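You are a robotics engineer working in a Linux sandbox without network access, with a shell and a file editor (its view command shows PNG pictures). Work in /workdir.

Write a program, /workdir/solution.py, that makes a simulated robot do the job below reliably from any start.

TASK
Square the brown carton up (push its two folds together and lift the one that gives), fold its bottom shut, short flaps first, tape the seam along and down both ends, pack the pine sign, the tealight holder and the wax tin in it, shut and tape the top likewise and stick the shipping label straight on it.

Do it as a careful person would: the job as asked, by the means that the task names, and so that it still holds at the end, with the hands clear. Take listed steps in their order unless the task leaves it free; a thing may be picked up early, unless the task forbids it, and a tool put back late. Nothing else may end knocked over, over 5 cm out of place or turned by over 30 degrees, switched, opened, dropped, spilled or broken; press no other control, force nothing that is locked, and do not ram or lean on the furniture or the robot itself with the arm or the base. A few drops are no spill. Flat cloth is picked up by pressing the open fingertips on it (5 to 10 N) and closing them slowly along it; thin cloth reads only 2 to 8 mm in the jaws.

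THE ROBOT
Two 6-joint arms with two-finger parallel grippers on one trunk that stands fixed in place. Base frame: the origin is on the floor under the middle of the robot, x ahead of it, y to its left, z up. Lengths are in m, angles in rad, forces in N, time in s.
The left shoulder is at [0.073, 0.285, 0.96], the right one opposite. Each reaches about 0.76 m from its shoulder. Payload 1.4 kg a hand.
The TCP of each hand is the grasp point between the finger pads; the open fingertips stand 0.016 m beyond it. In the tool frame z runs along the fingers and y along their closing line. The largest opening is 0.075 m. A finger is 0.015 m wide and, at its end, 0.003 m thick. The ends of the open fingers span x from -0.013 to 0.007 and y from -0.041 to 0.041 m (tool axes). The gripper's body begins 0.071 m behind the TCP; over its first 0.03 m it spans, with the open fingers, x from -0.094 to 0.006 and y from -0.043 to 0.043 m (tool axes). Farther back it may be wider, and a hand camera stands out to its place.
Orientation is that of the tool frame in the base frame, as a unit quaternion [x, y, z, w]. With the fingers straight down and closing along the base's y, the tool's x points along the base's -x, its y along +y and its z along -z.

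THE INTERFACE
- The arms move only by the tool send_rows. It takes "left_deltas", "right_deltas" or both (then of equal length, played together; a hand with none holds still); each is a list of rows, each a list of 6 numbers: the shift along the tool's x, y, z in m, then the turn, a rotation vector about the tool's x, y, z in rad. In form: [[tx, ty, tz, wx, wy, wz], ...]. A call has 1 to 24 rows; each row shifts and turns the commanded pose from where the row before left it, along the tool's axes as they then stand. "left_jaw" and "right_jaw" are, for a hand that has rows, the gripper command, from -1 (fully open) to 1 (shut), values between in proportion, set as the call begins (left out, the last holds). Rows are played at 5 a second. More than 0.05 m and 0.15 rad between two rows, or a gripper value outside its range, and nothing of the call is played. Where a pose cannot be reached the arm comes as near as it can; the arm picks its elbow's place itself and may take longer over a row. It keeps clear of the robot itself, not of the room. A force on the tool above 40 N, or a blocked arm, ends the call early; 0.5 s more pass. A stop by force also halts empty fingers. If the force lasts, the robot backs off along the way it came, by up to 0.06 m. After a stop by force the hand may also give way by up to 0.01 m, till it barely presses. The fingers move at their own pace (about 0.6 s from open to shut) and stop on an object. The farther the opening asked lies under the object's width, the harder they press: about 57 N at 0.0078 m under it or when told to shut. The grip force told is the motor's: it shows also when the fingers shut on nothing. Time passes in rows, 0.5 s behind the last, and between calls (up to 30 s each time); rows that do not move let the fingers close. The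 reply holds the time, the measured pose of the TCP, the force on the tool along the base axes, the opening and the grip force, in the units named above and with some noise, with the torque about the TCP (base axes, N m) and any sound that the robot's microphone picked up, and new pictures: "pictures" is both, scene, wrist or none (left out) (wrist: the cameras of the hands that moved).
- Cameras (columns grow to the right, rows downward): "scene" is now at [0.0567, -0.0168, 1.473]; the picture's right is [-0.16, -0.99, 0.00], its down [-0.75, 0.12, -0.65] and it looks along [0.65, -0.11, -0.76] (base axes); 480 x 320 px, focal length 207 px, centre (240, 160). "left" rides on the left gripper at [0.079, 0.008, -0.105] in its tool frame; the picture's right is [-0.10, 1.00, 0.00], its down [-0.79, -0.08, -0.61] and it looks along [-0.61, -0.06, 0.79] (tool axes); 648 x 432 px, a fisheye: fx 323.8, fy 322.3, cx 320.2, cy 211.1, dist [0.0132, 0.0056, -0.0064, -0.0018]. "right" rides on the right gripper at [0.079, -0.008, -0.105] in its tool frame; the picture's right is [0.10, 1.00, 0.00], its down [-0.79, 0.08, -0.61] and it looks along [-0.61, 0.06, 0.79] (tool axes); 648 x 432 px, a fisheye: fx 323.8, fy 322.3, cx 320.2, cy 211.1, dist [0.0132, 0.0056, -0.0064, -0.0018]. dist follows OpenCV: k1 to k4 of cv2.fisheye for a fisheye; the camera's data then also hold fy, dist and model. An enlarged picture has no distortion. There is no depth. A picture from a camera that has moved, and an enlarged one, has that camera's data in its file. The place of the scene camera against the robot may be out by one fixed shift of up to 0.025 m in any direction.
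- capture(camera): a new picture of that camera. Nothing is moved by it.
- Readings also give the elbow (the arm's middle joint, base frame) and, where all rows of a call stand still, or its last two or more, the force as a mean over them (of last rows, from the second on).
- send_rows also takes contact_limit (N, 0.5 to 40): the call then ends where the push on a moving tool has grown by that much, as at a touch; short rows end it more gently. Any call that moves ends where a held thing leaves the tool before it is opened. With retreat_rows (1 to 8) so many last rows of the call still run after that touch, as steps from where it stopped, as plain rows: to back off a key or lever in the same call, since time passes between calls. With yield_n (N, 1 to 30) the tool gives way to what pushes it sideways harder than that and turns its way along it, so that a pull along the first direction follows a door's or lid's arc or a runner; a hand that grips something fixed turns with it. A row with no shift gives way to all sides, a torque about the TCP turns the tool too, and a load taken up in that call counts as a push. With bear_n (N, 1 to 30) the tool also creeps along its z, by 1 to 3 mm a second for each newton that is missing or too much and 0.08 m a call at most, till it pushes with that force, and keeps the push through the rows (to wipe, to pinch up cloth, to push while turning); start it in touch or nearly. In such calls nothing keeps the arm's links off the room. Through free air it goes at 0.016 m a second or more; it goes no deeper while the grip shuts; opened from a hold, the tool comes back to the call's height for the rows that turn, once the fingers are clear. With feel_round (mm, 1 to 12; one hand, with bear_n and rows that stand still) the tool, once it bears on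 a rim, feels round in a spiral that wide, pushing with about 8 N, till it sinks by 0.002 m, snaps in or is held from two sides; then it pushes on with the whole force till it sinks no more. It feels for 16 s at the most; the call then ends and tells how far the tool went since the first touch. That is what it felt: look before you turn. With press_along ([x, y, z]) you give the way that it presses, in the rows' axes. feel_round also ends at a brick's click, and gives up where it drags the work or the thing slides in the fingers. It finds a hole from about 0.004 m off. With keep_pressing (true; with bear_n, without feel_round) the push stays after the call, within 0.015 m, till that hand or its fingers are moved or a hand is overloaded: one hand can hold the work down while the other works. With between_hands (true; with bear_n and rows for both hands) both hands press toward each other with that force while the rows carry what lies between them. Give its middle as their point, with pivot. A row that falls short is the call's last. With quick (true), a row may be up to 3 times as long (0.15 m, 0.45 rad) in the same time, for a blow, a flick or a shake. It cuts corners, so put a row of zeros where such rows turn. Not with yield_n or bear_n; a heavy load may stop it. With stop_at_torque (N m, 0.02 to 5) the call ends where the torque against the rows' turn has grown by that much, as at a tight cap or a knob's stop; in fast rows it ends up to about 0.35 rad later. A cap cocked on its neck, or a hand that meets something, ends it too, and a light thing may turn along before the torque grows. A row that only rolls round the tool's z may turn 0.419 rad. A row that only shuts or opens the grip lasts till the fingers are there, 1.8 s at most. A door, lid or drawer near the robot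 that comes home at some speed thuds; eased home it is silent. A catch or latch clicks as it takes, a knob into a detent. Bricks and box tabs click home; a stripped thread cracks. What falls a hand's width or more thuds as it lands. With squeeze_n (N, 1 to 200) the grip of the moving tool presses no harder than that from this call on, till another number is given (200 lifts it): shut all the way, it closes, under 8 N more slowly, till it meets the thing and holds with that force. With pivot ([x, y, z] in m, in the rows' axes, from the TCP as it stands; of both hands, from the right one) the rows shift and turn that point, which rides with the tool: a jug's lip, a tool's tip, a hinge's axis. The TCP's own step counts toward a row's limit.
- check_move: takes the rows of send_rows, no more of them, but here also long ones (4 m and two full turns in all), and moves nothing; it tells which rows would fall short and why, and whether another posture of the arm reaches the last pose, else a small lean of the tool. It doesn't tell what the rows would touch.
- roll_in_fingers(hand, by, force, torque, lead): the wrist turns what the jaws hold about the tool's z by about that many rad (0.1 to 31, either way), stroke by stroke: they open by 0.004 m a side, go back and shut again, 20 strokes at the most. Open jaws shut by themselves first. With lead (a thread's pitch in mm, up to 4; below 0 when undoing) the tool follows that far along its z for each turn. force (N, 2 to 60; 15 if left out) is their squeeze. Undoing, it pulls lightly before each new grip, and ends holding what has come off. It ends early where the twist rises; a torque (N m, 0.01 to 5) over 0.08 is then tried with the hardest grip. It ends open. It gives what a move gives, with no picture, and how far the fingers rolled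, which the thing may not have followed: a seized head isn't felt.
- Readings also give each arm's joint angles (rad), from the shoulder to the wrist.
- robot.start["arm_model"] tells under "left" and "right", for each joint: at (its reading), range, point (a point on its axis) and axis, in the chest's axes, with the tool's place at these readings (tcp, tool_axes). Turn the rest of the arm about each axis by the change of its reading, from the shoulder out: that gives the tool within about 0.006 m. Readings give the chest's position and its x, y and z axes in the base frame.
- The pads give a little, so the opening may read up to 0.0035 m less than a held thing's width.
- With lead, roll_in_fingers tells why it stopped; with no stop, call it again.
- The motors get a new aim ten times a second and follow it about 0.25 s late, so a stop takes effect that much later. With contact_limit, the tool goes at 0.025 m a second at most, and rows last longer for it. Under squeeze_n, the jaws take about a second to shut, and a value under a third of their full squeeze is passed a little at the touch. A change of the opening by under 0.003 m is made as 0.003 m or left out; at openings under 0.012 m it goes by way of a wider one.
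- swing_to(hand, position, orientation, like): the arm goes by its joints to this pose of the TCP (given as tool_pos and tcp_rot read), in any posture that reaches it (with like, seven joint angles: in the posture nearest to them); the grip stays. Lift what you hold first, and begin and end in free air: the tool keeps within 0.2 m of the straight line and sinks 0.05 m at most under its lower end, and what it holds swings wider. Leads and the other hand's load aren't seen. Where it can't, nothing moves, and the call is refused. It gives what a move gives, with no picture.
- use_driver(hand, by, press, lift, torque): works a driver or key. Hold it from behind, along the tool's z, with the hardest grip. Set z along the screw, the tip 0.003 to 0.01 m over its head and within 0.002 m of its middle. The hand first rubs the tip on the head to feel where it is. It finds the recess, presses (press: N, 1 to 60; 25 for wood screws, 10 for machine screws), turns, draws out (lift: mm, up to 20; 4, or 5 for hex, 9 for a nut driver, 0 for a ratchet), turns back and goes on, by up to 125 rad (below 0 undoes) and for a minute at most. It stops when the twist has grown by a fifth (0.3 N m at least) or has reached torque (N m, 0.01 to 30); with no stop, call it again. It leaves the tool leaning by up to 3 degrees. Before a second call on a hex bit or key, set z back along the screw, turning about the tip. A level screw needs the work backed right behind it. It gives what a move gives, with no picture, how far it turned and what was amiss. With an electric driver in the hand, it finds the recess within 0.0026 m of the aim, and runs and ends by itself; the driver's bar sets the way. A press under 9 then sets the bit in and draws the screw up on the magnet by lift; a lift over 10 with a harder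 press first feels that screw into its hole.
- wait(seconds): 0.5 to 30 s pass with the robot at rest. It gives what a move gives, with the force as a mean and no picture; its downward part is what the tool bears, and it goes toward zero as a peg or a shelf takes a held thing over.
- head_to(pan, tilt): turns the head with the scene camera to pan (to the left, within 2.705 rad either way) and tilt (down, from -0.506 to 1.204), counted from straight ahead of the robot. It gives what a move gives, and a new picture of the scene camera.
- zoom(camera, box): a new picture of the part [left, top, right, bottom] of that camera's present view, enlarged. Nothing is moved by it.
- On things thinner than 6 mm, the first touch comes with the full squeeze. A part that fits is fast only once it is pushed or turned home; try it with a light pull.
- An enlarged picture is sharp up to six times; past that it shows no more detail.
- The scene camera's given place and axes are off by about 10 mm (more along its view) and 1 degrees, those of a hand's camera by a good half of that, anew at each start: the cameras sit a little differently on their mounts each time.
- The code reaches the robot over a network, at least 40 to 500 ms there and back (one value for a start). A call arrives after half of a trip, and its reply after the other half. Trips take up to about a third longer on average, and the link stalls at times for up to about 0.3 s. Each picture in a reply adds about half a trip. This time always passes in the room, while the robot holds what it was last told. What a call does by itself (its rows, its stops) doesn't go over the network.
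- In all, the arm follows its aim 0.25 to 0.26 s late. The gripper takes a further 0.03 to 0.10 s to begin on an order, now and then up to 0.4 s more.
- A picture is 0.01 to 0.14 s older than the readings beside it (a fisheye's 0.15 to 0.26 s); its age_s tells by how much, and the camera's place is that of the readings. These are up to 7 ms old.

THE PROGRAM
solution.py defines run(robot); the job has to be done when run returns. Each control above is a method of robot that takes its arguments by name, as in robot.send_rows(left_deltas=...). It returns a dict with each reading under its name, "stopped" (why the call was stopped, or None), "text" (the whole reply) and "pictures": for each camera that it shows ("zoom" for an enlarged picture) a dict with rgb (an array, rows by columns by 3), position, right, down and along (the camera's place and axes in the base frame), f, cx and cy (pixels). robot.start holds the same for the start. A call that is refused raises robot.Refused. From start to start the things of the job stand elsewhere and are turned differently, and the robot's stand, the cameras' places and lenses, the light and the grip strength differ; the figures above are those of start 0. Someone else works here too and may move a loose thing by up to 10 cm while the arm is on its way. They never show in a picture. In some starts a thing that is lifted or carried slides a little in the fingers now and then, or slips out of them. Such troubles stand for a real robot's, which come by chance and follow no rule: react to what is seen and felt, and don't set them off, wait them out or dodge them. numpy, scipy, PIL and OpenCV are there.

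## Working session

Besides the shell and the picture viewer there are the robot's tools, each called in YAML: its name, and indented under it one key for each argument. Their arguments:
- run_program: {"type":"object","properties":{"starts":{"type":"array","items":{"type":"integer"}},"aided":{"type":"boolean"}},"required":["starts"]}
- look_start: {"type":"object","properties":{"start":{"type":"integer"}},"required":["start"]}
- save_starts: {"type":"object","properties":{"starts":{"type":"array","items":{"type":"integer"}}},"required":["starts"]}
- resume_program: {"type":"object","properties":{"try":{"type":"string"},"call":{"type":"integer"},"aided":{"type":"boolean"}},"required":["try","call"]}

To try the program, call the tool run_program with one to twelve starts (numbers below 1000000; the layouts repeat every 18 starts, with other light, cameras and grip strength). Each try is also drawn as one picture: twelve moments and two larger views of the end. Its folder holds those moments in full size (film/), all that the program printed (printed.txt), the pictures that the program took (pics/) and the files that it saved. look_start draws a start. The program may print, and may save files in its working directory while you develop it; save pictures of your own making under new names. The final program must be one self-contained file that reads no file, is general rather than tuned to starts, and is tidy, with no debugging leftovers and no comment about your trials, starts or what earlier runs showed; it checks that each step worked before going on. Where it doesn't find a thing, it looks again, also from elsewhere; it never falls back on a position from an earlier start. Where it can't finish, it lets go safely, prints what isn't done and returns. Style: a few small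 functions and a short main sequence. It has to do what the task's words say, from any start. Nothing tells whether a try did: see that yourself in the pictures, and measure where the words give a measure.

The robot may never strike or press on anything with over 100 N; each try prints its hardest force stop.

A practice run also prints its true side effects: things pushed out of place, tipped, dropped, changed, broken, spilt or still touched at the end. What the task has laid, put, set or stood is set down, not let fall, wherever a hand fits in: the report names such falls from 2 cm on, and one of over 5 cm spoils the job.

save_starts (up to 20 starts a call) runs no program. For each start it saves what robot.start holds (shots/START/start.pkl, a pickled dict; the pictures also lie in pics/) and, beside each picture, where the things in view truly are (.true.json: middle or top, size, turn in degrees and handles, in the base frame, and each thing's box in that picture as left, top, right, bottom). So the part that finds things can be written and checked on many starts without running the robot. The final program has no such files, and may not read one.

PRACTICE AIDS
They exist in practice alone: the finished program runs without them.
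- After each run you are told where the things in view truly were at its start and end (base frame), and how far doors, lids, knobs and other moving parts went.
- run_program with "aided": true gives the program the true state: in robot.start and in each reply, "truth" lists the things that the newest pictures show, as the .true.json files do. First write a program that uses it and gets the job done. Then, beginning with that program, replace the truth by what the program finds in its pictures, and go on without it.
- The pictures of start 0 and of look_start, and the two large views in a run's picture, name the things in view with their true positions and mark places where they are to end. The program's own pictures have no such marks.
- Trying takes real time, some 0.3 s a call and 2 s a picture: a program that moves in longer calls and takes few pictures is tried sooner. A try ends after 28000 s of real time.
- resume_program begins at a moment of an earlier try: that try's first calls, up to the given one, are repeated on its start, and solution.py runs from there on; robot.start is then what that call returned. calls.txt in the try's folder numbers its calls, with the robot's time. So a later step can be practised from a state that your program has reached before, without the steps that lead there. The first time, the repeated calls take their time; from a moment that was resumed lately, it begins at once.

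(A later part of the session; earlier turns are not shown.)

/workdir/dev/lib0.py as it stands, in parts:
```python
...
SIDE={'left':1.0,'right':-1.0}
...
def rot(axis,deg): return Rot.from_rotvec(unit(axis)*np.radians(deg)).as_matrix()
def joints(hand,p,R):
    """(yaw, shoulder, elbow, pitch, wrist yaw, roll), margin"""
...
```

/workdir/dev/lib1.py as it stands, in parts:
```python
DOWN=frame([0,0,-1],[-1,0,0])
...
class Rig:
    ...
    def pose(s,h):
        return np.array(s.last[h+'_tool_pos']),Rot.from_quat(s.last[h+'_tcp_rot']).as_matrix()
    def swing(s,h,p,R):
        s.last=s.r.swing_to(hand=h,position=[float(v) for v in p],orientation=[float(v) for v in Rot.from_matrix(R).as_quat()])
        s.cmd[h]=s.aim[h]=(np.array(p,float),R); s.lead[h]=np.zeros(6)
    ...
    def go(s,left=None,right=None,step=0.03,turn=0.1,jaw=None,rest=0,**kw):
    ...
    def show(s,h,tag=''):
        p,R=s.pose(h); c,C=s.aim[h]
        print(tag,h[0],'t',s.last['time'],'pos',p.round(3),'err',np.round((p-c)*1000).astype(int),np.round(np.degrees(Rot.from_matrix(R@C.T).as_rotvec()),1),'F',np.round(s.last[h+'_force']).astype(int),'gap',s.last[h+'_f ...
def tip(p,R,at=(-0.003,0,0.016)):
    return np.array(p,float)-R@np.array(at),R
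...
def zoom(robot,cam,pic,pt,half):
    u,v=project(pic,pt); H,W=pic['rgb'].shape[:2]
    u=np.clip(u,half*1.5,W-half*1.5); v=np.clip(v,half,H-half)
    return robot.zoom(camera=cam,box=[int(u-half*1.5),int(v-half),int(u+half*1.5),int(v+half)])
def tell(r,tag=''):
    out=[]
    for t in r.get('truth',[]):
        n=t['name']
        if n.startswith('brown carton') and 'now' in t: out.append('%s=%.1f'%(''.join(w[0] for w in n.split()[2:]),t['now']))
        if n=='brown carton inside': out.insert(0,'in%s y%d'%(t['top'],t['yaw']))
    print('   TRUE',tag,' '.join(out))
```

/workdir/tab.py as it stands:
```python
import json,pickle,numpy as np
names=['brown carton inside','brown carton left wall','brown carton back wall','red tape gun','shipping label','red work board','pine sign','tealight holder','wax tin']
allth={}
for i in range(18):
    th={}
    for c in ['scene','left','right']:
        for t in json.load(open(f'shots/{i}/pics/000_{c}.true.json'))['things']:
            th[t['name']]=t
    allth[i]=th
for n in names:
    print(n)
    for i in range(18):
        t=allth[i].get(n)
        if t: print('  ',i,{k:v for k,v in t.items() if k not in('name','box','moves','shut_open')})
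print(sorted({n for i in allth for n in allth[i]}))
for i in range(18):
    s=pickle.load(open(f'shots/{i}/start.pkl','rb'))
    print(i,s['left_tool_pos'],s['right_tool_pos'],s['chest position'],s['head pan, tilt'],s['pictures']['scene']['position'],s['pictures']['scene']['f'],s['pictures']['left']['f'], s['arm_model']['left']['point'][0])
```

```bash
cd /workdir; python3 tab.py | cut -c1-250; ls pics; nproc; free -g
```

```text
brown carton inside
   0 {'top': [0.386, -0.092, 0.818], 'size': [0.198, 0.138], 'yaw': -93.0}
   1 {'top': [0.385, 0.045, 0.818], 'size': [0.198, 0.138], 'yaw': -90.0}
   2 {'top': [0.382, -0.127, 0.818], 'size': [0.198, 0.138], 'yaw': -82.0}
   3 {'top': [0.348, 0.069, 0.818], 'size': [0.198, 0.138], 'yaw': -96.0}
   4 {'top': [0.453, -0.12, 0.818], 'size': [0.198, 0.138], 'yaw': -94.0}
   5 {'top': [0.402, 0.066, 0.818], 'size': [0.198, 0.138], 'yaw': -104.0}
   6 {'top': [0.466, 0.028, 0.818], 'size': [0.198, 0.138], 'yaw': -107.0}
   7 {'top': [0.409, -0.025, 0.818], 'size': [0.198, 0.138], 'yaw': -86.0}
   8 {'top': [0.312, 0.089, 0.818], 'size': [0.198, 0.138], 'yaw': -88.0}
   9 {'top': [0.332, -0.01, 0.818], 'size': [0.198, 0.138], 'yaw': -88.0}
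   10 {'top': [0.357, 0.189, 0.818], 'size': [0.198, 0.138], 'yaw': -96.0}
   11 {'top': [0.356, 0.029, 0.818], 'size': [0.198, 0.138], 'yaw': -97.0}
   12 {'top': [0.381, -0.048, 0.818], 'size': [0.198, 0.138], 'yaw': -86.0}
   13 {'top': [0.408, 0.0, 0.818], 'size': [0.198, 0.138], 'yaw': -80.0}
   14 {'top': [0.285, -0.005, 0.818], 'size': [0.198, 0.138], 'yaw': -90.0}
   15 {'top': [0.26, -0.012, 0.818], 'size': [0.198, 0.138], 'yaw': -92.0}
   16 {'top': [0.244, 0.075, 0.818], 'size': [0.198, 0.138], 'yaw': -77.0}
   17 {'top': [0.297, 0.006, 0.818], 'size': [0.198, 0.138], 'yaw': -79.0}
brown carton left wall
   0 {'centre': [0.432, -0.064, 0.748], 'axis': [-1.0, 0.05, 0.0], 'pivot': [0.428, -0.139, 0.749], 'now': 2.0}
   1 {'centre': [0.43, 0.075, 0.748], 'axis': [-1.0, 0.0, 0.0], 'pivot': [0.43, 0.0, 0.749], 'now': 2.0}
   2 {'centre': [0.422, -0.091, 0.748], 'axis': [-0.99, -0.14, 0.0], 'pivot': [0.433, -0.165, 0.749], 'now': 2.0}
   3 {'centre': [0.396, 0.095, 0.748], 'axis': [-1.0, 0.1, 0.0], 'pivot': [0.388, 0.02, 0.749], 'now': 2.0}
   4 {'centre': [0.499, -0.093, 0.748], 'axis': [-1.0, 0.07, 0.0], 'pivot': [0.494, -0.168, 0.749], 'now': 2.0}
   5 {'centre': [0.452, 0.085, 0.748], 'axis': [-0.97, 0.23, 0.0], 'pivot': [0.434, 0.012, 0.749], 'now': 2.0}
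   6 {'centre': [0.518, 0.044, 0.748], 'axis': [-0.96, 0.3, 0.0], 'pivot': [0.495, -0.028, 0.749], 'now': 2.0}
   7 {'centre': [0.452, 0.008, 0.748], 'axis': [-1.0, -0.07, 0.0], 'pivot': [0.457, -0.067, 0.749], 'now': 2.0}
   8 {'centre': [0.356, 0.121, 0.748], 'axis': [-1.0, -0.04, 0.0], 'pivot': [0.359, 0.046, 0.749], 'now': 2.0}
   9 {'centre': [0.375, 0.022, 0.748], 'axis': [-1.0, -0.03, 0.0], 'pivot': [0.378, -0.053, 0.749], 'now': 2.0}
   10 {'centre': [0.405, 0.214, 0.748], 'axis': [-0.99, 0.11, 0.0], 'pivot': [0.397, 0.14, 0.749], 'now': 2.0}
   11 {'centre': [0.404, 0.054, 0.748], 'axis': [-0.99, 0.12, 0.0], 'pivot': [0.395, -0.021, 0.749], 'now': 2.0}
   12 {'centre': [0.423, -0.014, 0.748], 'axis': [-1.0, -0.07, 0.0], 'pivot': [0.428, -0.089, 0.749], 'now': 2.0}
   13 {'centre': [0.447, 0.037, 0.748], 'axis': [-0.99, -0.17, 0.0], 'pivot': [0.46, -0.037, 0.749], 'now': 2.0}
   14 {'centre': [0.33, 0.025, 0.748], 'axis': [-1.0, 0.0, 0.0], 'pivot': [0.33, -0.05, 0.749], 'now': 2.0}
   15 {'centre': [0.306, 0.016, 0.748], 'axis': [-1.0, 0.04, 0.0], 'pivot': [0.303, -0.059, 0.749], 'now': 2.0}
   16 {'centre': [0.28, 0.115, 0.748], 'axis': [-0.97, -0.23, 0.0], 'pivot': [0.297, 0.042, 0.749], 'now': 2.0}
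   17 {'centre': [0.335, 0.045, 0.748], 'axis': [-0.98, -0.19, 0.0], 'pivot': [0.35, -0.029, 0.749], 'now': 2.0}
brown carton back wall
   0 {'centre': [0.423, -0.244, 0.751], 'axis': [-1.0, 0.05, 0.0], 'pivot': [0.418, -0.349, 0.749], 'now': 178.0}
   1 {'centre': [0.43, -0.105, 0.751], 'axis': [-1.0, 0.0, 0.0], 'pivot': [0.43, -0.21, 0.749], 'now': 178.0}
   2 {'centre': [0.447, -0.269, 0.751], 'axis': [-0.99, -0.14, 0.0], 'pivot': [0.462, -0.373, 0.749], 'now': 178.0}
   3 {'centre': [0.378, -0.084, 0.751], 'axis': [-1.0, 0.1, 0.0], 'pivot': [0.367, -0.189, 0.749], 'now': 178.0}
   4 {'centre': [0.487, -0.272, 0.751], 'axis': [-1.0, 0.07, 0.0], 'pivot': [0.48, -0.377, 0.749], 'now': 178.0}
   5 {'centre': [0.41, -0.09, 0.751], 'axis': [-0.97, 0.23, 0.0], 'pivot': [0.385, -0.192, 0.749], 'now': 178.0}
   6 {'centre': [0.464, -0.128, 0.751], 'axis': [-0.96, 0.3, 0.0], 'pivot': [0.433, -0.228, 0.749], 'now': 178.0}
   7 {'centre': [0.464, -0.171, 0.751], 'axis': [-1.0, -0.07, 0.0], 'pivot': [0.471, -0.276, 0.749], 'now': 178.0}
   8 {'centre': [0.363, -0.059, 0.751], 'axis': [-1.0, -0.04, 0.0], 'pivot': [0.367, -0.164, 0.749], 'now': 178.0}
   9 {'centre': [0.381, -0.158, 0.751], 'axis': [-1.0, -0.03, 0.0], 'pivot': [0.385, -0.263, 0.749], 'now': 178.0}
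   10 {'centre': [0.386, 0.035, 0.751], 'axis': [-0.99, 0.11, 0.0], 'pivot': [0.375, -0.069, 0.749], 'now': 178.0}
   11 {'centre': [0.382, -0.125, 0.751], 'axis': [-0.99, 0.12, 0.0], 'pivot': [0.369, -0.229, 0.749], 'now': 178.0}
   12 {'centre': [0.436, -0.194, 0.751], 'axis': [-1.0, -0.07, 0.0], 'pivot': [0.443, -0.299, 0.749], 'now': 178.0}
   13 {'centre': [0.478, -0.14, 0.751], 'axis': [-0.99, -0.17, 0.0], 'pivot': [0.496, -0.243, 0.749], 'now': 178.0}
   14 {'centre': [0.33, -0.155, 0.751], 'axis': [-1.0, 0.0, 0.0], 'pivot': [0.33, -0.26, 0.749], 'now': 178.0}
   15 {'centre': [0.299, -0.164, 0.751], 'axis': [-1.0, 0.04, 0.0], 'pivot': [0.295, -0.269, 0.749], 'now': 178.0}
   16 {'centre': [0.322, -0.06, 0.751], 'axis': [-0.97, -0.23, 0.0], 'pivot': [0.346, -0.163, 0.749], 'now': 178.0}
   17 {'centre': [0.37, -0.132, 0.751], 'axis': [-0.98, -0.19, 0.0], 'pivot': [0.39, -0.235, 0.749], 'now': 178.0}
red tape gun
   0 {'centre': [0.562, 0.208, 0.784], 'size': [0.307, 0.125, 0.058], 'yaw': 3.0, 'tilt': 0, 'foot_top_z': [0.755, 0.813], 'handles': [[0.47, 0.187, 0.784]]}
   1 {'centre': [0.434, 0.267, 0.784], 'size': [0.307, 0.125, 0.058], 'yaw': 0.0, 'tilt': 0, 'foot_top_z': [0.755, 0.813], 'handles': [[0.34, 0.25, 0.784]]}
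   2 {'centre': [0.485, 0.205, 0.784], 'size': [0.307, 0.125, 0.058], 'yaw': -1.0, 'tilt': 0, 'foot_top_z': [0.755, 0.813], 'handles': [[0.392, 0.189, 0.784]]}
   3 {'centre': [0.491, 0.358, 0.784], 'size': [0.307, 0.125, 0.058], 'yaw': -3.0, 'tilt': 0, 'foot_top_z': [0.755, 0.813], 'handles': [[0.397, 0.345, 0.784]]}
   4 {'centre': [0.504, 0.207, 0.784], 'size': [0.307, 0.125, 0.058], 'yaw': -5.0, 'tilt': 0, 'foot_top_z': [0.755, 0.813], 'handles': [[0.409, 0.199, 0.784]]}
   5 {'centre': [0.51, 0.3, 0.784], 'size': [0.307, 0.125, 0.058], 'yaw': 5.0, 'tilt': 0, 'foot_top_z': [0.755, 0.813], 'handles': [[0.419, 0.275, 0.784]]}
   6 {'centre': [0.582, 0.309, 0.784], 'size': [0.307, 0.125, 0.058], 'yaw': 3.0, 'tilt': 0, 'foot_top_z': [0.755, 0.813], 'handles': [[0.489, 0.287, 0.784]]}
   7 {'centre': [0.484, 0.197, 0.784], 'size': [0.307, 0.125, 0.058], 'yaw': -3.0, 'tilt': 0, 'foot_top_z': [0.755, 0.813], 'handles': [[0.389, 0.185, 0.784]]}
   8 {'centre': [0.409, 0.334, 0.784], 'size': [0.307, 0.125, 0.058], 'yaw': 0.0, 'tilt': 0, 'foot_top_z': [0.755, 0.813], 'handles': [[0.315, 0.317, 0.784]]}
   9 {'centre': [0.496, 0.252, 0.784], 'size': [0.307, 0.125, 0.058], 'yaw': 1.0, 'tilt': 0, 'foot_top_z': [0.755, 0.813], 'handles': [[0.403, 0.233, 0.784]]}
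   10 {'centre': [0.414, 0.412, 0.784], 'size': [0.307, 0.125, 0.058], 'yaw': -3.0, 'tilt': 0, 'foot_top_z': [0.755, 0.813], 'handles': [[0.32, 0.4, 0.784]]}
   11 {'centre': [0.479, 0.281, 0.784], 'size': [0.307, 0.125, 0.058], 'yaw': 4.0, 'tilt': 0, 'foot_top_z': [0.755, 0.813], 'handles': [[0.387, 0.257, 0.784]]}
   12 {'centre': [0.468, 0.264, 0.784], 'size': [0.307, 0.125, 0.058], 'yaw': -10.0, 'tilt': 0, 'foot_top_z': [0.755, 0.813], 'handles': [[0.373, 0.262, 0.784]]}
   13 {'centre': [0.553, 0.245, 0.784], 'size': [0.307, 0.125, 0.058], 'yaw': -2.0, 'tilt': 0, 'foot_top_z': [0.755, 0.813], 'handles': [[0.459, 0.231, 0.784]]}
   14 {'centre': [0.333, 0.217, 0.784], 'size': [0.307, 0.125, 0.058], 'yaw': 0.0, 'tilt': 0, 'foot_top_z': [0.755, 0.813], 'handles': [[0.24, 0.2, 0.784]]}
   15 {'centre': [0.351, 0.2, 0.784], 'size': [0.307, 0.125, 0.058], 'yaw': 1.0, 'tilt': 0, 'foot_top_z': [0.755, 0.813], 'handles': [[0.258, 0.181, 0.784]]}
   16 {'centre': [0.382, 0.302, 0.784], 'size': [0.307, 0.125, 0.058], 'yaw': 5.0, 'tilt': 0, 'foot_top_z': [0.755, 0.813], 'handles': [[0.29, 0.277, 0.784]]}
   17 {'centre': [0.39, 0.226, 0.784], 'size': [0.307, 0.125, 0.058], 'yaw': -1.0, 'tilt': 0, 'foot_top_z': [0.755, 0.813], 'handles': [[0.296, 0.211, 0.784]]}
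shipping label
   0 {'centre': [0.628, 0.351, 0.83], 'size': [0.076, 0.114, 0.0], 'yaw': -87.0, 'tilt': 0, 'foot_top_z': [0.829, 0.831]}
   1 {'centre': [0.505, 0.407, 0.83], 'size': [0.076, 0.114, 0.0], 'yaw': -90.0, 'tilt': 0, 'foot_top_z': [0.829, 0.831]}
   2 {'centre': [0.559, 0.344, 0.83], 'size': [0.076, 0.114, 0.0], 'yaw': -91.0, 'tilt': 0, 'foot_top_z': [0.829, 0.831]}
   3 {'centre': [0.569, 0.495, 0.83], 'size': [0.076, 0.114, 0.0], 'yaw': -93.0, 'tilt': 0, 'foot_top_z': [0.829, 0.831]}
   4 {'centre': [0.588, 0.34, 0.83], 'size': [0.076, 0.114, 0.0], 'yaw': -95.0, 'tilt': 0, 'foot_top_z': [0.829, 0.831]}
   5 {'centre': [0.57, 0.445, 0.83], 'size': [0.076, 0.114, 0.0], 'yaw': -85.0, 'tilt': 0, 'foot_top_z': [0.829, 0.831]}
   6 {'centre': [0.646, 0.452, 0.83], 'size': [0.076, 0.114, 0.0], 'yaw': -87.0, 'tilt': 0, 'foot_top_z': [0.829, 0.831]}
   7 {'centre': [0.563, 0.333, 0.83], 'size': [0.076, 0.114, 0.0], 'yaw': -93.0, 'tilt': 0, 'foot_top_z': [0.829, 0.831]}
   8 {'centre': [0.481, 0.473, 0.83], 'size': [0.076, 0.114, 0.0], 'yaw': -90.0, 'tilt': 0, 'foot_top_z': [0.829, 0.831]}
   9 {'centre': [0.566, 0.392, 0.83], 'size': [0.076, 0.114, 0.0], 'yaw': -89.0, 'tilt': 0, 'foot_top_z': [0.829, 0.831]}
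   10 {'centre': [0.493, 0.548, 0.83], 'size': [0.076, 0.114, 0.0], 'yaw': -93.0, 'tilt': 0, 'foot_top_z': [0.829, 0.831]}
   11 {'centre': [0.54, 0.426, 0.83], 'size': [0.076, 0.114, 0.0], 'yaw': -86.0, 'tilt': 0, 'foot_top_z': [0.829, 0.831]}
   12 {'centre': [0.562, 0.39, 0.83], 'size': [0.076, 0.114, 0.0], 'yaw': -100.0, 'tilt': 0, 'foot_top_z': [0.829, 0.831]}
   13 {'centre': [0.629, 0.382, 0.83], 'size': [0.076, 0.114, 0.0], 'yaw': -92.0, 'tilt': 0, 'foot_top_z': [0.829, 0.831]}
   14 {'centre': [0.405, 0.357, 0.83], 'size': [0.076, 0.114, 0.0], 'yaw': -90.0, 'tilt': 0, 'foot_top_z': [0.829, 0.831]}
   15 {'centre': [0.419, 0.342, 0.83], 'size': [0.076, 0.114, 0.0], 'yaw': -89.0, 'tilt': 0, 'foot_top_z': [0.829, 0.831]}
   16 {'centre': [0.441, 0.447, 0.83], 'size': [0.076, 0.114, 0.0], 'yaw': -85.0, 'tilt': 0, 'foot_top_z': [0.829, 0.831]}
   17 {'centre': [0.464, 0.365, 0.83], 'size': [0.076, 0.114, 0.0], 'yaw': -91.0, 'tilt': 0, 'foot_top_z': [0.829, 0.831]}
red work board
   0 {'centre': [0.513, -0.48, 0.747], 'size': [0.2, 0.26, 0.015], 'yaw': -96.0, 'tilt': 0, 'foot_top_z': [0.74, 0.755]}
   2 {'centre': [0.458, -0.497, 0.747], 'size': [0.2, 0.26, 0.015], 'yaw': 92.0, 'tilt': 0, 'foot_top_z': [0.74, 0.755]}
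   3 {'centre': [0.463, -0.359, 0.747], 'size': [0.2, 0.26, 0.015], 'yaw': -70.0, 'tilt': 0, 'foot_top_z': [0.74, 0.755]}
   4 {'centre': [0.477, -0.548, 0.747], 'size': [0.2, 0.26, 0.015], 'yaw': -35.0, 'tilt': 0, 'foot_top_z': [0.74, 0.755]}
   5 {'centre': [0.446, -0.396, 0.747], 'size': [0.2, 0.26, 0.015], 'yaw': 82.0, 'tilt': 0, 'foot_top_z': [0.74, 0.755]}
   6 {'centre': [0.5, -0.454, 0.747], 'size': [0.2, 0.26, 0.015], 'yaw': -170.0, 'tilt': 0, 'foot_top_z': [0.74, 0.755]}
   7 {'centre': [0.504, -0.496, 0.747], 'size': [0.2, 0.26, 0.015], 'yaw': 173.0, 'tilt': 0, 'foot_top_z': [0.74, 0.755]}
   8 {'centre': [0.483, -0.373, 0.747], 'size': [0.2, 0.26, 0.015], 'yaw': 30.0, 'tilt': 0, 'foot_top_z': [0.74, 0.755]}
   9 {'centre': [0.428, -0.423, 0.747], 'size': [0.2, 0.26, 0.015], 'yaw': 14.0, 'tilt': 0, 'foot_top_z': [0.74, 0.755]}
   11 {'centre': [0.418, -0.336, 0.747], 'size': [0.2, 0.26, 0.015], 'yaw': -96.0, 'tilt': 0, 'foot_top_z': [0.74, 0.755]}
   12 {'centre': [0.504, -0.483, 0.747], 'size': [0.2, 0.26, 0.015], 'yaw': 82.0, 'tilt': 0, 'foot_top_z': [0.74, 0.755]}
   14 {'centre': [0.324, -0.462, 0.747], 'size': [0.2, 0.26, 0.015], 'yaw': 55.0, 'tilt': 0, 'foot_top_z': [0.74, 0.755]}
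   17 {'centre': [0.424, -0.442, 0.747], 'size': [0.2, 0.26, 0.015], 'yaw': -93.0, 'tilt': 0, 'foot_top_z': [0.74, 0.755]}
pine sign
   0 {'centre': [0.582, -0.487, 0.764], 'size': [0.14, 0.05, 0.019], 'yaw': -94.0, 'tilt': 0, 'foot_top_z': [0.755, 0.774]}
   1 {'centre': [0.591, -0.479, 0.764], 'size': [0.14, 0.05, 0.019], 'yaw': -143.0, 'tilt': 0, 'foot_top_z': [0.755, 0.774]}
   2 {'centre': [0.388, -0.499, 0.764], 'size': [0.14, 0.05, 0.019], 'yaw': 94.0, 'tilt': 0, 'foot_top_z': [0.755, 0.774]}
   3 {'centre': [0.529, -0.335, 0.764], 'size': [0.14, 0.05, 0.019], 'yaw': -68.0, 'tilt': 0, 'foot_top_z': [0.755, 0.774]}
   4 {'centre': [0.517, -0.491, 0.764], 'size': [0.14, 0.05, 0.019], 'yaw': -33.0, 'tilt': 0, 'foot_top_z': [0.755, 0.774]}
   5 {'centre': [0.377, -0.387, 0.764], 'size': [0.14, 0.05, 0.019], 'yaw': 84.0, 'tilt': 0, 'foot_top_z': [0.755, 0.774]}
   6 {'centre': [0.513, -0.523, 0.764], 'size': [0.14, 0.05, 0.019], 'yaw': -168.0, 'tilt': 0, 'foot_top_z': [0.755, 0.774]}
   7 {'centre': [0.495, -0.566, 0.764], 'size': [0.14, 0.05, 0.019], 'yaw': 175.0, 'tilt': 0, 'foot_top_z': [0.755, 0.774]}
   8 {'centre': [0.448, -0.312, 0.764], 'size': [0.14, 0.05, 0.019], 'yaw': 32.0, 'tilt': 0, 'foot_top_z': [0.755, 0.774]}
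   9 {'centre': [0.41, -0.355, 0.764], 'size': [0.14, 0.05, 0.019], 'yaw': 16.0, 'tilt': 0, 'foot_top_z': [0.755, 0.774]}
   10 {'centre': [0.325, -0.369, 0.764], 'size': [0.14, 0.05, 0.019], 'yaw': 123.0, 'tilt': 0, 'foot_top_z': [0.755, 0.774]}
   11 {'centre': [0.487, -0.344, 0.764], 'size': [0.14, 0.05, 0.019], 'yaw': -94.0, 'tilt': 0, 'foot_top_z': [0.755, 0.774]}
   12 {'centre': [0.435, -0.473, 0.764], 'size': [0.14, 0.05, 0.019], 'yaw': 84.0, 'tilt': 0, 'foot_top_z': [0.755, 0.774]}
   13 {'centre': [0.571, -0.465, 0.764], 'size': [0.14, 0.05, 0.019], 'yaw': -73.0, 'tilt': 0, 'foot_top_z': [0.755, 0.774]}
   14 {'centre': [0.267, -0.421, 0.764], 'size': [0.14, 0.05, 0.019], 'yaw': 57.0, 'tilt': 0, 'foot_top_z': [0.755, 0.774]}
   15 {'centre': [0.346, -0.431, 0.764], 'size': [0.14, 0.05, 0.019], 'yaw': 2.0, 'tilt': 0, 'foot_top_z': [0.755, 0.774]}
   16 {'centre': [0.4, -0.382, 0.764], 'size': [0.14, 0.05, 0.019], 'yaw': 99.0, 'tilt': 0, 'foot_top_z': [0.755, 0.774]}
   17 {'centre': [0.493, -0.445, 0.764], 'size': [0.14, 0.05, 0.019], 'yaw': -91.0, 'tilt': 0, 'foot_top_z': [0.755, 0.774]}
tealight holder
   0 {'centre': [0.458, -0.525, 0.775], 'size': [0.052, 0.052, 0.04], 'yaw': -100.0, 'tilt': 0, 'foot_top_z': [0.755, 0.795]}
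   1 {'centre': [0.481, -0.409, 0.775], 'size': [0.052, 0.052, 0.04], 'yaw': -149.0, 'tilt': 0, 'foot_top_z': [0.755, 0.795]}
   2 {'centre': [0.507, -0.446, 0.775], 'size': [0.052, 0.052, 0.04], 'yaw': 88.0, 'tilt': 0, 'foot_top_z': [0.755, 0.795]}
   3 {'centre': [0.433, -0.423, 0.775], 'size': [0.052, 0.052, 0.04], 'yaw': -74.0, 'tilt': 0, 'foot_top_z': [0.755, 0.795]}
   4 {'centre': [0.49, -0.618, 0.775], 'size': [0.052, 0.052, 0.04], 'yaw': -39.0, 'tilt': 0, 'foot_top_z': [0.755, 0.795]}
   5 {'centre': [0.503, -0.353, 0.775], 'size': [0.052, 0.052, 0.04], 'yaw': 78.0, 'tilt': 0, 'foot_top_z': [0.755, 0.795]}
   6 {'centre': [0.442, -0.414, 0.775], 'size': [0.052, 0.052, 0.04], 'yaw': -174.0, 'tilt': 0, 'foot_top_z': [0.755, 0.795]}
   7 {'centre': [0.461, -0.44, 0.775], 'size': [0.052, 0.052, 0.04], 'yaw': 169.0, 'tilt': 0, 'foot_top_z': [0.755, 0.795]}
   8 {'centre': [0.552, -0.391, 0.775], 'size': [0.052, 0.052, 0.04], 'yaw': 26.0, 'tilt': 0, 'foot_top_z': [0.755, 0.795]}
   9 {'centre': [0.489, -0.459, 0.775], 'size': [0.052, 0.052, 0.04], 'yaw': 10.0, 'tilt': 0, 'foot_top_z': [0.755, 0.795]}
   10 {'centre': [0.402, -0.265, 0.775], 'size': [0.052, 0.052, 0.04], 'yaw': 117.0, 'tilt': 0, 'foot_top_z': [0.755, 0.795]}
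   11 {'centre': [0.362, -0.38, 0.775], 'size': [0.052, 0.052, 0.04], 'yaw': -100.0, 'tilt': 0, 'foot_top_z': [0.755, 0.795]}
   12 {'centre': [0.56, -0.44, 0.775], 'size': [0.052, 0.052, 0.04], 'yaw': 78.0, 'tilt': 0, 'foot_top_z': [0.755, 0.795]}
   13 {'centre': [0.469, -0.545, 0.775], 'size': [0.052, 0.052, 0.04], 'yaw': -79.0, 'tilt': 0, 'foot_top_z': [0.755, 0.795]}
   14 {'centre': [0.394, -0.45, 0.775], 'size': [0.052, 0.052, 0.04], 'yaw': 51.0, 'tilt': 0, 'foot_top_z': [0.755, 0.795]}
   15 {'centre': [0.395, -0.552, 0.775], 'size': [0.052, 0.052, 0.04], 'yaw': -4.0, 'tilt': 0, 'foot_top_z': [0.755, 0.795]}
   16 {'centre': [0.512, -0.317, 0.775], 'size': [0.052, 0.052, 0.04], 'yaw': 93.0, 'tilt': 0, 'foot_top_z': [0.755, 0.795]}
   17 {'centre': [0.371, -0.49, 0.775], 'size': [0.052, 0.052, 0.04], 'yaw': -97.0, 'tilt': 0, 'foot_top_z': [0.755, 0.795]}
wax tin
   0 {'centre': [0.468, -0.427, 0.769], 'size': [0.056, 0.056, 0.028], 'yaw': -96.0, 'tilt': 0, 'foot_top_z': [0.755, 0.783]}
   1 {'centre': [0.562, -0.354, 0.769], 'size': [0.056, 0.056, 0.028], 'yaw': -145.0, 'tilt': 0, 'foot_top_z': [0.755, 0.783]}
   2 {'centre': [0.51, -0.544, 0.769], 'size': [0.056, 0.056, 0.028], 'yaw': 92.0, 'tilt': 0, 'foot_top_z': [0.755, 0.783]}
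   3 {'centre': [0.399, -0.331, 0.769], 'size': [0.056, 0.056, 0.028], 'yaw': -70.0, 'tilt': 0, 'foot_top_z': [0.755, 0.783]}
   4 {'centre': [0.409, -0.562, 0.769], 'size': [0.056, 0.056, 0.028], 'yaw': -35.0, 'tilt': 0, 'foot_top_z': [0.755, 0.783]}
   5 {'centre': [0.489, -0.45, 0.769], 'size': [0.056, 0.056, 0.028], 'yaw': 82.0, 'tilt': 0, 'foot_top_z': [0.755, 0.783]}
   6 {'centre': [0.538, -0.396, 0.769], 'size': [0.056, 0.056, 0.028], 'yaw': -170.0, 'tilt': 0, 'foot_top_z': [0.755, 0.783]}
   7 {'centre': [0.558, -0.453, 0.769], 'size': [0.056, 0.056, 0.028], 'yaw': 173.0, 'tilt': 0, 'foot_top_z': [0.755, 0.783]}
   8 {'centre': [0.467, -0.44, 0.769], 'size': [0.056, 0.056, 0.028], 'yaw': 30.0, 'tilt': 0, 'foot_top_z': [0.755, 0.783]}
   9 {'centre': [0.394, -0.484, 0.769], 'size': [0.056, 0.056, 0.028], 'yaw': 14.0, 'tilt': 0, 'foot_top_z': [0.755, 0.783]}
   10 {'centre': [0.452, -0.349, 0.769], 'size': [0.056, 0.056, 0.028], 'yaw': 121.0, 'tilt': 0, 'foot_top_z': [0.755, 0.783]}
   11 {'centre': [0.373, -0.283, 0.769], 'size': [0.056, 0.056, 0.028], 'yaw': -96.0, 'tilt': 0, 'foot_top_z': [0.755, 0.783]}
   12 {'centre': [0.548, -0.537, 0.769], 'size': [0.056, 0.056, 0.028], 'yaw': 82.0, 'tilt': 0, 'foot_top_z': [0.755, 0.783]}
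   13 {'centre': [0.443, -0.451, 0.769], 'size': [0.056, 0.056, 0.028], 'yaw': -75.0, 'tilt': 0, 'foot_top_z': [0.755, 0.783]}
   14 {'centre': [0.337, -0.53, 0.769], 'size': [0.056, 0.056, 0.028], 'yaw': 55.0, 'tilt': 0, 'foot_top_z': [0.755, 0.783]}
   15 {'centre': [0.297, -0.551, 0.769], 'size': [0.056, 0.056, 0.028], 'yaw': 0.0, 'tilt': 0, 'foot_top_z': [0.755, 0.783]}
   16 {'centre': [0.525, -0.415, 0.769], 'size': [0.056, 0.056, 0.028], 'yaw': 97.0, 'tilt': 0, 'foot_top_z': [0.755, 0.783]}
   17 {'centre': [0.376, -0.392, 0.769], 'size': [0.056, 0.056, 0.028], 'yaw': -93.0, 'tilt': 0, 'foot_top_z': [0.755, 0.783]}
['black work board', 'brown carton', 'brown carton back bottom flap', 'brown carton back top flap', 'brown carton back wall', 'brown carton front bottom flap', 'brown carton front top flap', 'brown carton inside', 'brown carton left bottom flap', 'br
0 [0.271, -0.0148, 0.9728] [0.1912, -0.5304, 0.9679] [0.0001, -0.0001, 0.96] [-0.162, 0.857] [ 0.0567 -0.0168  1.473 ] 206.7 323.8 [0.06, 0.3, -0.0409]
1 [0.3141, 0.1068, 0.971] [0.2377, -0.4878, 0.9662] [0.0, -0.0, 0.96] [-0.007, 1.0] [ 4.530e-02 -6.000e-04  1.459e+00] 243.8 323.8 [0.06, 0.3, -0.0409]
2 [0.2747, 0.0184, 0.9725] [0.1756, -0.5292, 0.9672] [0.0001, 0.0001, 0.9599] [-0.239, 1.009] [ 0.0419 -0.0214  1.4582] 194.5 323.8 [0.06, 0.3, -0.0409]
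3 [0.2647, 0.0765, 0.9723] [0.3021, -0.1383, 0.9701] [0.0, 0.0001, 0.9601] [-0.005, 1.052] [ 4.0300e-02 -5.0000e-04  1.4544e+00] 221.9 323.8 [0.06, 0.3, -0.0409]
4 [0.2691, -0.024, 0.9728] [0.175, -0.525, 0.9672] [0.0, -0.0001, 0.96] [-0.124, 0.841] [ 0.0586 -0.0131  1.4748] 241.6 323.8 [0.06, 0.3, -0.0409]
5 [0.2629, 0.0633, 0.9723] [0.2921, -0.1588, 1.0237] [0.0001, 0.0, 0.96] [0.016, 1.025] [4.3000e-02 1.4000e-03 1.4569e+00] 224.0 323.8 [0.06, 0.3, -0.0409]
6 [0.3183, 0.097, 0.9703] [0.2924, -0.1585, 1.0198] [0.0001, -0.0, 0.9599] [-0.131, 0.895] [ 0.054  -0.0132  1.4691] 200.2 323.8 [0.06, 0.3, -0.0409]
7 [0.2663, 0.0498, 0.9713] [0.2102, -0.5142, 1.0183] [0.0001, -0.0002, 0.9602] [-0.206, 0.997] [ 0.0438 -0.0187  1.4595] 192.5 323.8 [0.06, 0.3, -0.0409]
8 [0.3038, 0.1381, 0.97] [0.3377, -0.2047, 0.9691] [0.0, 0.0001, 0.96] [0.225, 1.021] [0.041  0.0198 1.4571] 181.4 323.8 [0.06, 0.3, -0.0409]
9 [0.2746, 0.0172, 0.9719] [0.3244, -0.2178, 0.9703] [0.0, -0.0, 0.9599] [-0.063, 1.031] [ 0.042  -0.0056  1.4561] 235.0 323.8 [0.06, 0.3, -0.0409]
10 [0.3538, 0.2404, 0.9685] [0.2694, -0.0671, 1.0003] [0.0001, -0.0, 0.9601] [0.072, 1.103] [0.0348 0.0058 1.4502] 249.0 323.8 [0.06, 0.3, -0.0409]
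11 [0.3122, 0.1192, 0.9706] [0.2445, -0.4891, 0.9664] [-0.0, 0.0001, 0.96] [0.129, 1.049] [0.0398 0.0112 1.4547] 246.7 323.8 [0.06, 0.3, -0.0409]
12 [0.2716, 0.0435, 0.9708] [0.2013, -0.5147, 0.9977] [-0.0, 0.0001, 0.96] [-0.175, 1.021] [ 0.042  -0.0155  1.4572] 188.1 323.8 [0.06, 0.3, -0.0409]
13 [0.2723, 0.0137, 0.9728] [0.2748, -0.1879, 1.0223] [-0.0, 0.0, 0.9598] [-0.14, 0.984] [ 0.0459 -0.013   1.4606] 224.4 323.8 [0.06, 0.3, -0.0409]
14 [0.2753, 0.0131, 0.9723] [0.2678, -0.2945, 0.9956] [-0.0001, 0.0001, 0.9599] [-0.14, 1.025] [ 0.0422 -0.0123  1.4569] 192.4 323.8 [0.06, 0.3, -0.0409]
15 [0.2719, -0.0075, 0.973] [0.2689, -0.3356, 1.0046] [0.0002, 0.0001, 0.96] [-0.14, 1.134] [ 0.0308 -0.0108  1.4476] 183.5 323.8 [0.06, 0.3, -0.0409]
16 [0.3197, 0.0988, 0.9728] [0.3038, -0.1382, 1.0182] [0.0, 0.0001, 0.9601] [0.089, 1.105] [0.0344 0.0072 1.45  ] 239.5 323.8 [0.06, 0.3, -0.0409]
17 [0.2669, 0.0374, 0.9724] [0.3401, -0.2484, 0.9696] [-0.0, 0.0001, 0.9601] [-0.086, 1.094] [ 0.0356 -0.0069  1.4509] 203.0 323.8 [0.06, 0.3, -0.0409]
a.png
all_scene.png
b.png
2
               total        used        free      shared  buff/cache   available
Mem:               3           0           3           0           0           3
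Swap:              0           0           0
```

```bash
cd /workdir; cat > dev/e5.py <<'EOF'
def run(robot):
    g=Rig(robot)
    pic=robot.head_to(pan=0.1,tilt=1.0)['pictures']['scene']
    def look(tag=None):
        r=zoom(robot,'scene',pic,[0.40,0.08,0.78],70)
        th={t['name']:t for t in r['truth']}
        if tag is not None: tell(r,tag)
        a=[th[n]['now'] for n in ('brown carton left wall','brown carton right wall') if n in th]
        return th['brown carton inside'],(a[0] if a else 180-th['brown carton back wall']['now'])
    Z=0.741; up=np.array([0,0,1.])
    g.swing('right',*tip([0.38,-0.1,0.88],DOWN))
    g.swing('left',*tip([0.40,0.25,0.88],DOWN))
    HOME=0.255
    for mode,tl,tr in [('load',12,12),('load',20,12),('load',20,25),('load',20,35),('load',12,35),('load',25,45),('load',25,0),('load',5,5),('roll',20,25),('roll',20,12),('lift',20,35),('lift',20,45)]:
        t,_=look(); Y=rot([0,0,1],t['yaw']+90); s=Y[:,1]; c=np.array([*t['top'][:2],Z])+Y[:,0]*0.045
        A=c+0.105*s; C=c-0.255*s
        RL=Y@rot([1,0,0],-tl)@DOWN; RR=Y@rot([1,0,0],tr)@DOWN
        L=lambda d,z=0: tip(A+d*s+z*up,RL)
        Q=lambda d,z=0,r=0: tip(C-d*s+z*up,Y@rot([1,0,0],tr-r)@DOWN)
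        sh=HOME-A[1]
        g.go(left=L(0.012+max(sh,0),0.04),right=Q(0.012+max(-sh,0),0.04),jaw=1,rest=2)
        g.go(left=(*L(0.012+max(sh,0)),-2*up),right=(*Q(0.012+max(-sh,0)),-2*up),step=0.012,rest=1)
        A=A+sh*s; C=C+sh*s
        g.go(left=(*L(0.003),-3*s-2*up),right=(*Q(0.003),3*s-2*up),step=0.008,rest=1)
        out=[]; h0=0 if mode!='lift' else 0.02
        seq=[(10,h0,0),(18,h0,0),(18,0.02,0),(18,0.04,0),(24,0.04,0),(24,0.06,0)]
        if mode=='roll': seq=[(10,0,0),(18,0,0),(18,0.02,8),(18,0.04,16),(24,0.04,16),(24,0.06,24)]
        for F,z,r in seq:
            g.go(left=(*L(0.003),-F*s-(2+F*z/0.36)*up),right=(*Q(0.003-z*z/0.72,z,r),F*s+(F*z/0.36)*up),step=0.006,rest=2)
            a=look()[1]
            out.append((F,z,round(-g.last['left_force'][1]),round(g.last['right_force'][1]),a))
            if a>8 or max(np.linalg.norm(g.pose(h)[0]-g.aim[h][0]) for h in SIDE)>0.04: break
        print(mode,tl,tr,out,[np.round((g.pose(h)[0]-g.aim[h][0])*1000).astype(int).tolist() for h in SIDE])
        g.go(left=(*L(0.003),-2*s-2*up),right=(*Q(0.003,z,r),2*s),step=0.01)
        g.go(left=L(0.012),right=Q(0.012,0.005),step=0.01)
        g.go(left=L(0.012,0.04),right=Q(0.012,0.04))
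EOF
cat dev/lib0.py dev/lib1.py dev/e5.py > solution.py
```

```text
(no output)
```

run_program:
  starts: [10]
  aided: true

```text
start 10: the program ran to its end; ended at 261 s after 231 calls; force stops 1, the hardest at 40 N; side effects: none; picture: runs/013_start10/film.png
truly, at the start (base frame, m): pine sign middle [0.325, -0.369, 0.764], turned 123.0 degrees; brown carton inside top [0.357, 0.189, 0.818], turned -96.0 degrees; tealight holder middle [0.402, -0.265, 0.775], turned 117.0 degrees; wax tin middle [0.452, -0.349, 0.769], turned 121.0 degrees; shipping label middle [0.493, 0.548, 0.83], turned -93.0 degrees; brown carton left bottom flap middle [0.32, 0.223, 0.748], turned to 0.0 degrees (shut 90.0, open 0.0); brown carton left wall middle [0.405, 0.214, 0.748], turned to 2.0 degrees (shut 90.0, open 0.0); brown carton front bottom flap middle [0.313, 0.194, 0.742], turned to 0.0 degrees (shut 90.0, open 0.0); brown carton left top flap middle [0.489, 0.205, 0.748], turned to 0.0 degrees (shut 90.0, open 0.0); red tape gun middle [0.414, 0.412, 0.784], turned -3.0 degrees; brown carton front top flap middle [0.49, 0.175, 0.742], turned to 0.0 degrees (shut 90.0, open 0.0); brown carton back bottom flap middle [0.297, 0.045, 0.751], turned to 0.0 degrees (shut 90.0, open 0.0); brown carton back wall middle [0.386, 0.035, 0.751], turned to 178.0 degrees (shut 90.0, open 0.0); brown carton back top flap middle [0.474, 0.026, 0.751], turned to 0.0 degrees (shut 90.0, open 0.0); black work board middle [0.424, 0.48, 0.747], turned -93.0 degrees; carton leaflet middle [0.643, 0.098, 0.873], turned -90.0 degrees
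truly, at the end (base frame, m): pine sign middle [0.325, -0.369, 0.764], turned 123.0 degrees; brown carton inside top [0.353, 0.133, 0.819], turned -84.0 degrees; tealight holder middle [0.402, -0.265, 0.775], turned 117.0 degrees; wax tin middle [0.452, -0.349, 0.769], turned 121.0 degrees; shipping label middle [0.493, 0.548, 0.83], turned -93.0 degrees; brown carton right wall middle [0.416, -0.041, 0.744], turned to 2.0 degrees (shut 90.0, open 0.0); brown carton left wall middle [0.394, 0.168, 0.748], turned to 2.0 degrees (shut 90.0, open 0.0); brown carton back wall middle [0.413, -0.011, 0.751], turned to 178.0 degrees (shut 90.0, open 0.0); brown carton right bottom flap middle [0.332, -0.05, 0.744], turned to -0.1 degrees (shut 90.0, open 0.0); brown carton left top flap middle [0.478, 0.177, 0.748], turned to -0.0 degrees (shut 90.0, open 0.0); red tape gun middle [0.414, 0.412, 0.784], turned -3.0 degrees; brown carton left bottom flap middle [0.309, 0.159, 0.748], turned to -0.2 degrees (shut 90.0, open 0.0); brown carton back bottom flap middle [0.325, -0.021, 0.751], turned to 0.4 degrees (shut 90.0, open 0.0); brown carton back top flap middle [0.501, -0.001, 0.751], turned to -0.4 degrees (shut 90.0, open 0.0); brown carton front top flap middle [0.485, 0.148, 0.742], turned to 0.2 degrees (shut 90.0, open 0.0); brown carton front bottom flap middle [0.308, 0.128, 0.742], turned to 0.4 degrees (shut 90.0, open 0.0)
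truly, parts that move: brown carton left bottom flap turns from 90 (shut) to 0 (open) degrees: 0 at the start, -0.3 to 0.3 on the way, -0.2 at the end; brown carton left wall turns from 90 (shut) to 0 (open) degrees: 2 at the start, 2 to 2.2 on the way, 2 at the end; brown carton front bottom flap turns from 90 (shut) to 0 (open) degrees: 0 at the start, 0 to 0.7 on the way, 0.4 at the end; brown carton left top flap turns from 90 (shut) to 0 (open) degrees: 0 at the start, 0 to 0.4 on the way, -0 at the end; brown carton front top flap turns from 90 (shut) to 0 (open) degrees: 0 at the start, 0 to 0.3 on the way, 0.2 at the end; brown carton back bottom flap turns from 90 (shut) to 0 (open) degrees: 0 at the start, 0 to 0.6 on the way, 0.4 at the end; brown carton back wall turns from 90 (shut) to 0 (open) degrees: 178 at the start, 177.8 to 178 on the way, 178 at the end; brown carton back top flap turns from 90 (shut) to 0 (open) degrees: 0 at the start, -1.2 to 0.6 on the way, -0.4 at the end
, -2], [19, 14, 18]]
load 20 25 [(10, 0, -9, -10, 2.0), (18, 0, -16, -17, 2.0), (18, 0.02, -17, -17, 2.0), (18, 0.04, -16, -17, 2.0), (24, 0.04, -23, -23, 2.0), (24, 0.06, -21, -25, 2.0)] [[-8, -13, -1], [22, 13, 23]]
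load 20 35 [(10, 0, -10, -10, 2.0), (18, 0, -19, -18, 2.0), (18, 0.02, -17, -17, 2.0), (18, 0.04, -16, -17, 2.0), (24, 0.04, -23, -22, 2.0), (24, 0.06, -24, -24, 2.0)] [[-8, -13, 0], [21, 12, 23]]
load 12 35 [(10, 0, -9, -9, 2.0), (18, 0, -16, -16, 2.0), (18, 0.02, -15, -13, 2.0), (18, 0.04, -14, -15, 2.0), (24, 0.04, -22, -20, 2.0), (24, 0.06, -21, -24, 2.0)] [[-5, -10, -2], [14, 16, 25]]
load 25 45 [(10, 0, -10, -12, 2.0), (18, 0, -15, -18, 2.0), (18, 0.02, -16, -17, 2.0), (18, 0.04, -16, -18, 2.0), (24, 0.04, -22, -24, 2.0), (24, 0.06, -7, -8, 2.1)] [[-15, -56, 10], [-6, 56, 63]]
load 25 0 [(10, 0, -10, -12, 2.0), (18, 0, -18, -17, 2.0), (18, 0.02, -18, -16, 2.0), (18, 0.04, -17, -16, 2.0), (24, 0.04, -24, -21, 2.0), (24, 0.06, -23, -22, 2.0)] [[-7, -12, -2], [16, 17, 17]]
load 5 5 [(10, 0, -9, -13, 2.0), (18, 0, -16, -19, 2.0), (18, 0.02, -17, -16, 2.0), (18, 0.04, -18, -17, 2.0), (24, 0.04, -22, -22, 2.0), (24, 0.06, -22, -20, 2.0)] [[-1, -8, -2], [9, 19, 18]]
roll 20 25 [(10, 0, -9, -11, 2.0), (18, 0, -16, -18, 2.0), (18, 0.02, -17, -17, 2.0), (18, 0.04, -17, -18, 2.0), (24, 0.04, -21, -23, 2.0), (24, 0.06, -22, -25, 2.0)] [[-4, -12, -2], [13, 15, 15]]
roll 20 12 [(10, 0, -10, -12, 2.0), (18, 0, -17, -20, 2.0), (18, 0.02, -16, -18, 2.0), (18, 0.04, -16, -20, 2.0), (24, 0.04, -21, -25, 2.0), (24, 0.06, -21, -26, 2.0)] [[-7, -13, 0], [17, 18, 29]]
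lift 20 35 [(10, 0.02, -10, -9, 2.0), (18, 0.02, -16, -16, 2.0), (18, 0.02, -17, -15, 2.0), (18, 0.04, -16, -16, 2.0), (24, 0.04, -21, -23, 2.0), (24, 0.06, -22, -23, 2.0)] [[-2, -15, 0], [12, 15, 28]]
TEXT ['stops so far: 1, the hardest at 40 N', 'stopped in row 4 (right hand): the force on the tool passed its limit at 40 N (the readings are from after the stop); the commanded pose is now the measured one']
STOP stopped in row 4 (right hand): the force on the tool passed its limit at 40 N (the readings are from after the stop); the commanded pose is now the measured one
lift 20 45 [(10, 0.02, -9, -8, 2.0), (18, 0.02, -16, -16, 2.0), (18, 0.02, -16, -17, 2.0), (18, 0.04, -15, -17, 2.0), (24, 0.04, -22, -22, 2.0), (24, 0.06, -1, 0, 2.0)] [[0, 0, 0], [0, 0, 0]]
TEXT ['stops so far: 1, the hardest at 40 N']
TEXT ['stops so far: 1, the hardest at 40 N']
TEXT ['stops so far: 1, the hardest at 40 N']
```

```bash
cd /workdir; cat > dev/e6.py <<'EOF'
def run(robot):
    g=Rig(robot)
    pic=robot.head_to(pan=0.0,tilt=1.0)['pictures']['scene']
    def look(tag=None):
        r=zoom(robot,'scene',pic,[0.40,0.0,0.80],80)
        th={t['name']:t for t in r['truth']}
        if tag is not None: tell(r,tag)
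        return th['brown carton inside']
    Z=0.741; up=np.array([0,0,1.])
    g.swing('right',*tip([0.40,-0.22,0.88],DOWN))
    t=look('start'); Y=rot([0,0,1],t['yaw']+90); f,s=Y[:,0],Y[:,1]; c=np.array([*t['top'][:2],Z])+f*0.045
    A=c+0.105*s; C=c-0.255*s
    RL=Y@rot([0,1,0],-25)@rot([0,0,1],-90)@DOWN
    E=A-0.11*s-0.1255*f
    L=lambda d,z=0: tip(E+d*f+z*up,RL)
    print(joints('left',*L(0)))
    g.swing('left',*L(-0.015,0.08))
    RR=Y@rot([1,0,0],30)@DOWN
    Q=lambda d,z=0: tip(C-d*s+z*up,RR)
    g.go(left=L(-0.015,0.03),right=Q(0.012,0.04),jaw=1,rest=3)
    g.go(left=(*L(-0.015),-2*up),right=(*Q(0.012),-2*up),step=0.01,rest=2); g.show('left'); g.show('right')
    g.go(left=L(-0.015,0.006),step=0.004,rest=1); g.show('left')
    r=g.go(left=L(0.006,0.006),step=0.004,rest=2,pictures='wrist'); g.show('left'); zoom(robot,'left',r['pictures']['left'],E,50)
    r=g.go(left=(*L(0.006,0.004),-6*up),step=0.004,rest=2,pictures='wrist'); g.show('left'); zoom(robot,'left',r['pictures']['left'],E,50)
    t=look('pinned'); c=np.array([*t['top'][:2],Z])+f*0.045
    def arc(a,rr=0.14,o=0.006):
        a=np.radians(a); return tip(c-0.105*s+rr*(-np.cos(a)*s+np.sin(a)*up)+o*(-np.sin(a)*s-np.cos(a)*up)+0.003*up,RR)
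    g.go(right=(*Q(-0.004),-1*up),step=0.004,rest=1); g.show('right')
    for a in (15,30):
        g.go(right=arc(a,0.146),step=0.006,rest=2); g.show('right'); look(a)
    for a in (15,3):
        g.go(right=arc(a,0.146),step=0.006,rest=2); g.show('right'); look(a)
    for a in (30,50,70,90):
        g.go(right=arc(a),step=0.008,rest=2); g.show('right'); look(a)
    for a in (75,60,45):
        g.go(right=arc(a),step=0.008,rest=2); g.show('right'); look(a)
    for a in (80,100,115):
        g.go(right=arc(a),step=0.008,rest=2); g.show('right'); look(a)
    for a in (100,85,70):
        g.go(right=arc(a),step=0.008,rest=2); g.show('right'); look(a)
    robot.wait(seconds=10); look('later')
EOF
cat dev/lib0.py dev/lib1.py dev/e6.py > solution.py; cat dev/last.sh dev/mont.py
```

```text
# usage: last.sh cols scale [glob]
cd /workdir; d=$(ls -d runs/* | tail -1); echo $d; python3 dev/mont.py pics/a.png ${1:-4} ${2:-0.8} $d/pics/${3:-*zoom.png}
import sys,glob
from PIL import Image,ImageDraw
# mont.py out cols scale files...
out,cols,sc=sys.argv[1],int(sys.argv[2]),float(sys.argv[3]); fs=sys.argv[4:]
ims=[Image.open(f).convert('RGB') for f in fs]
w,h=int(480*sc),int(320*sc)
W=Image.new('RGB',(w*cols,h*((len(ims)+cols-1)//cols)))
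for i,(f,im) in enumerate(zip(fs,ims)):
    W.paste(im.resize((w,h),Image.LANCZOS),((i%cols)*w,(i//cols)*h))
    ImageDraw.Draw(W).text(((i%cols)*w+3,(i//cols)*h+3),f.split('/')[-1][:-4],fill=(255,255,0))
W.save(out)
```

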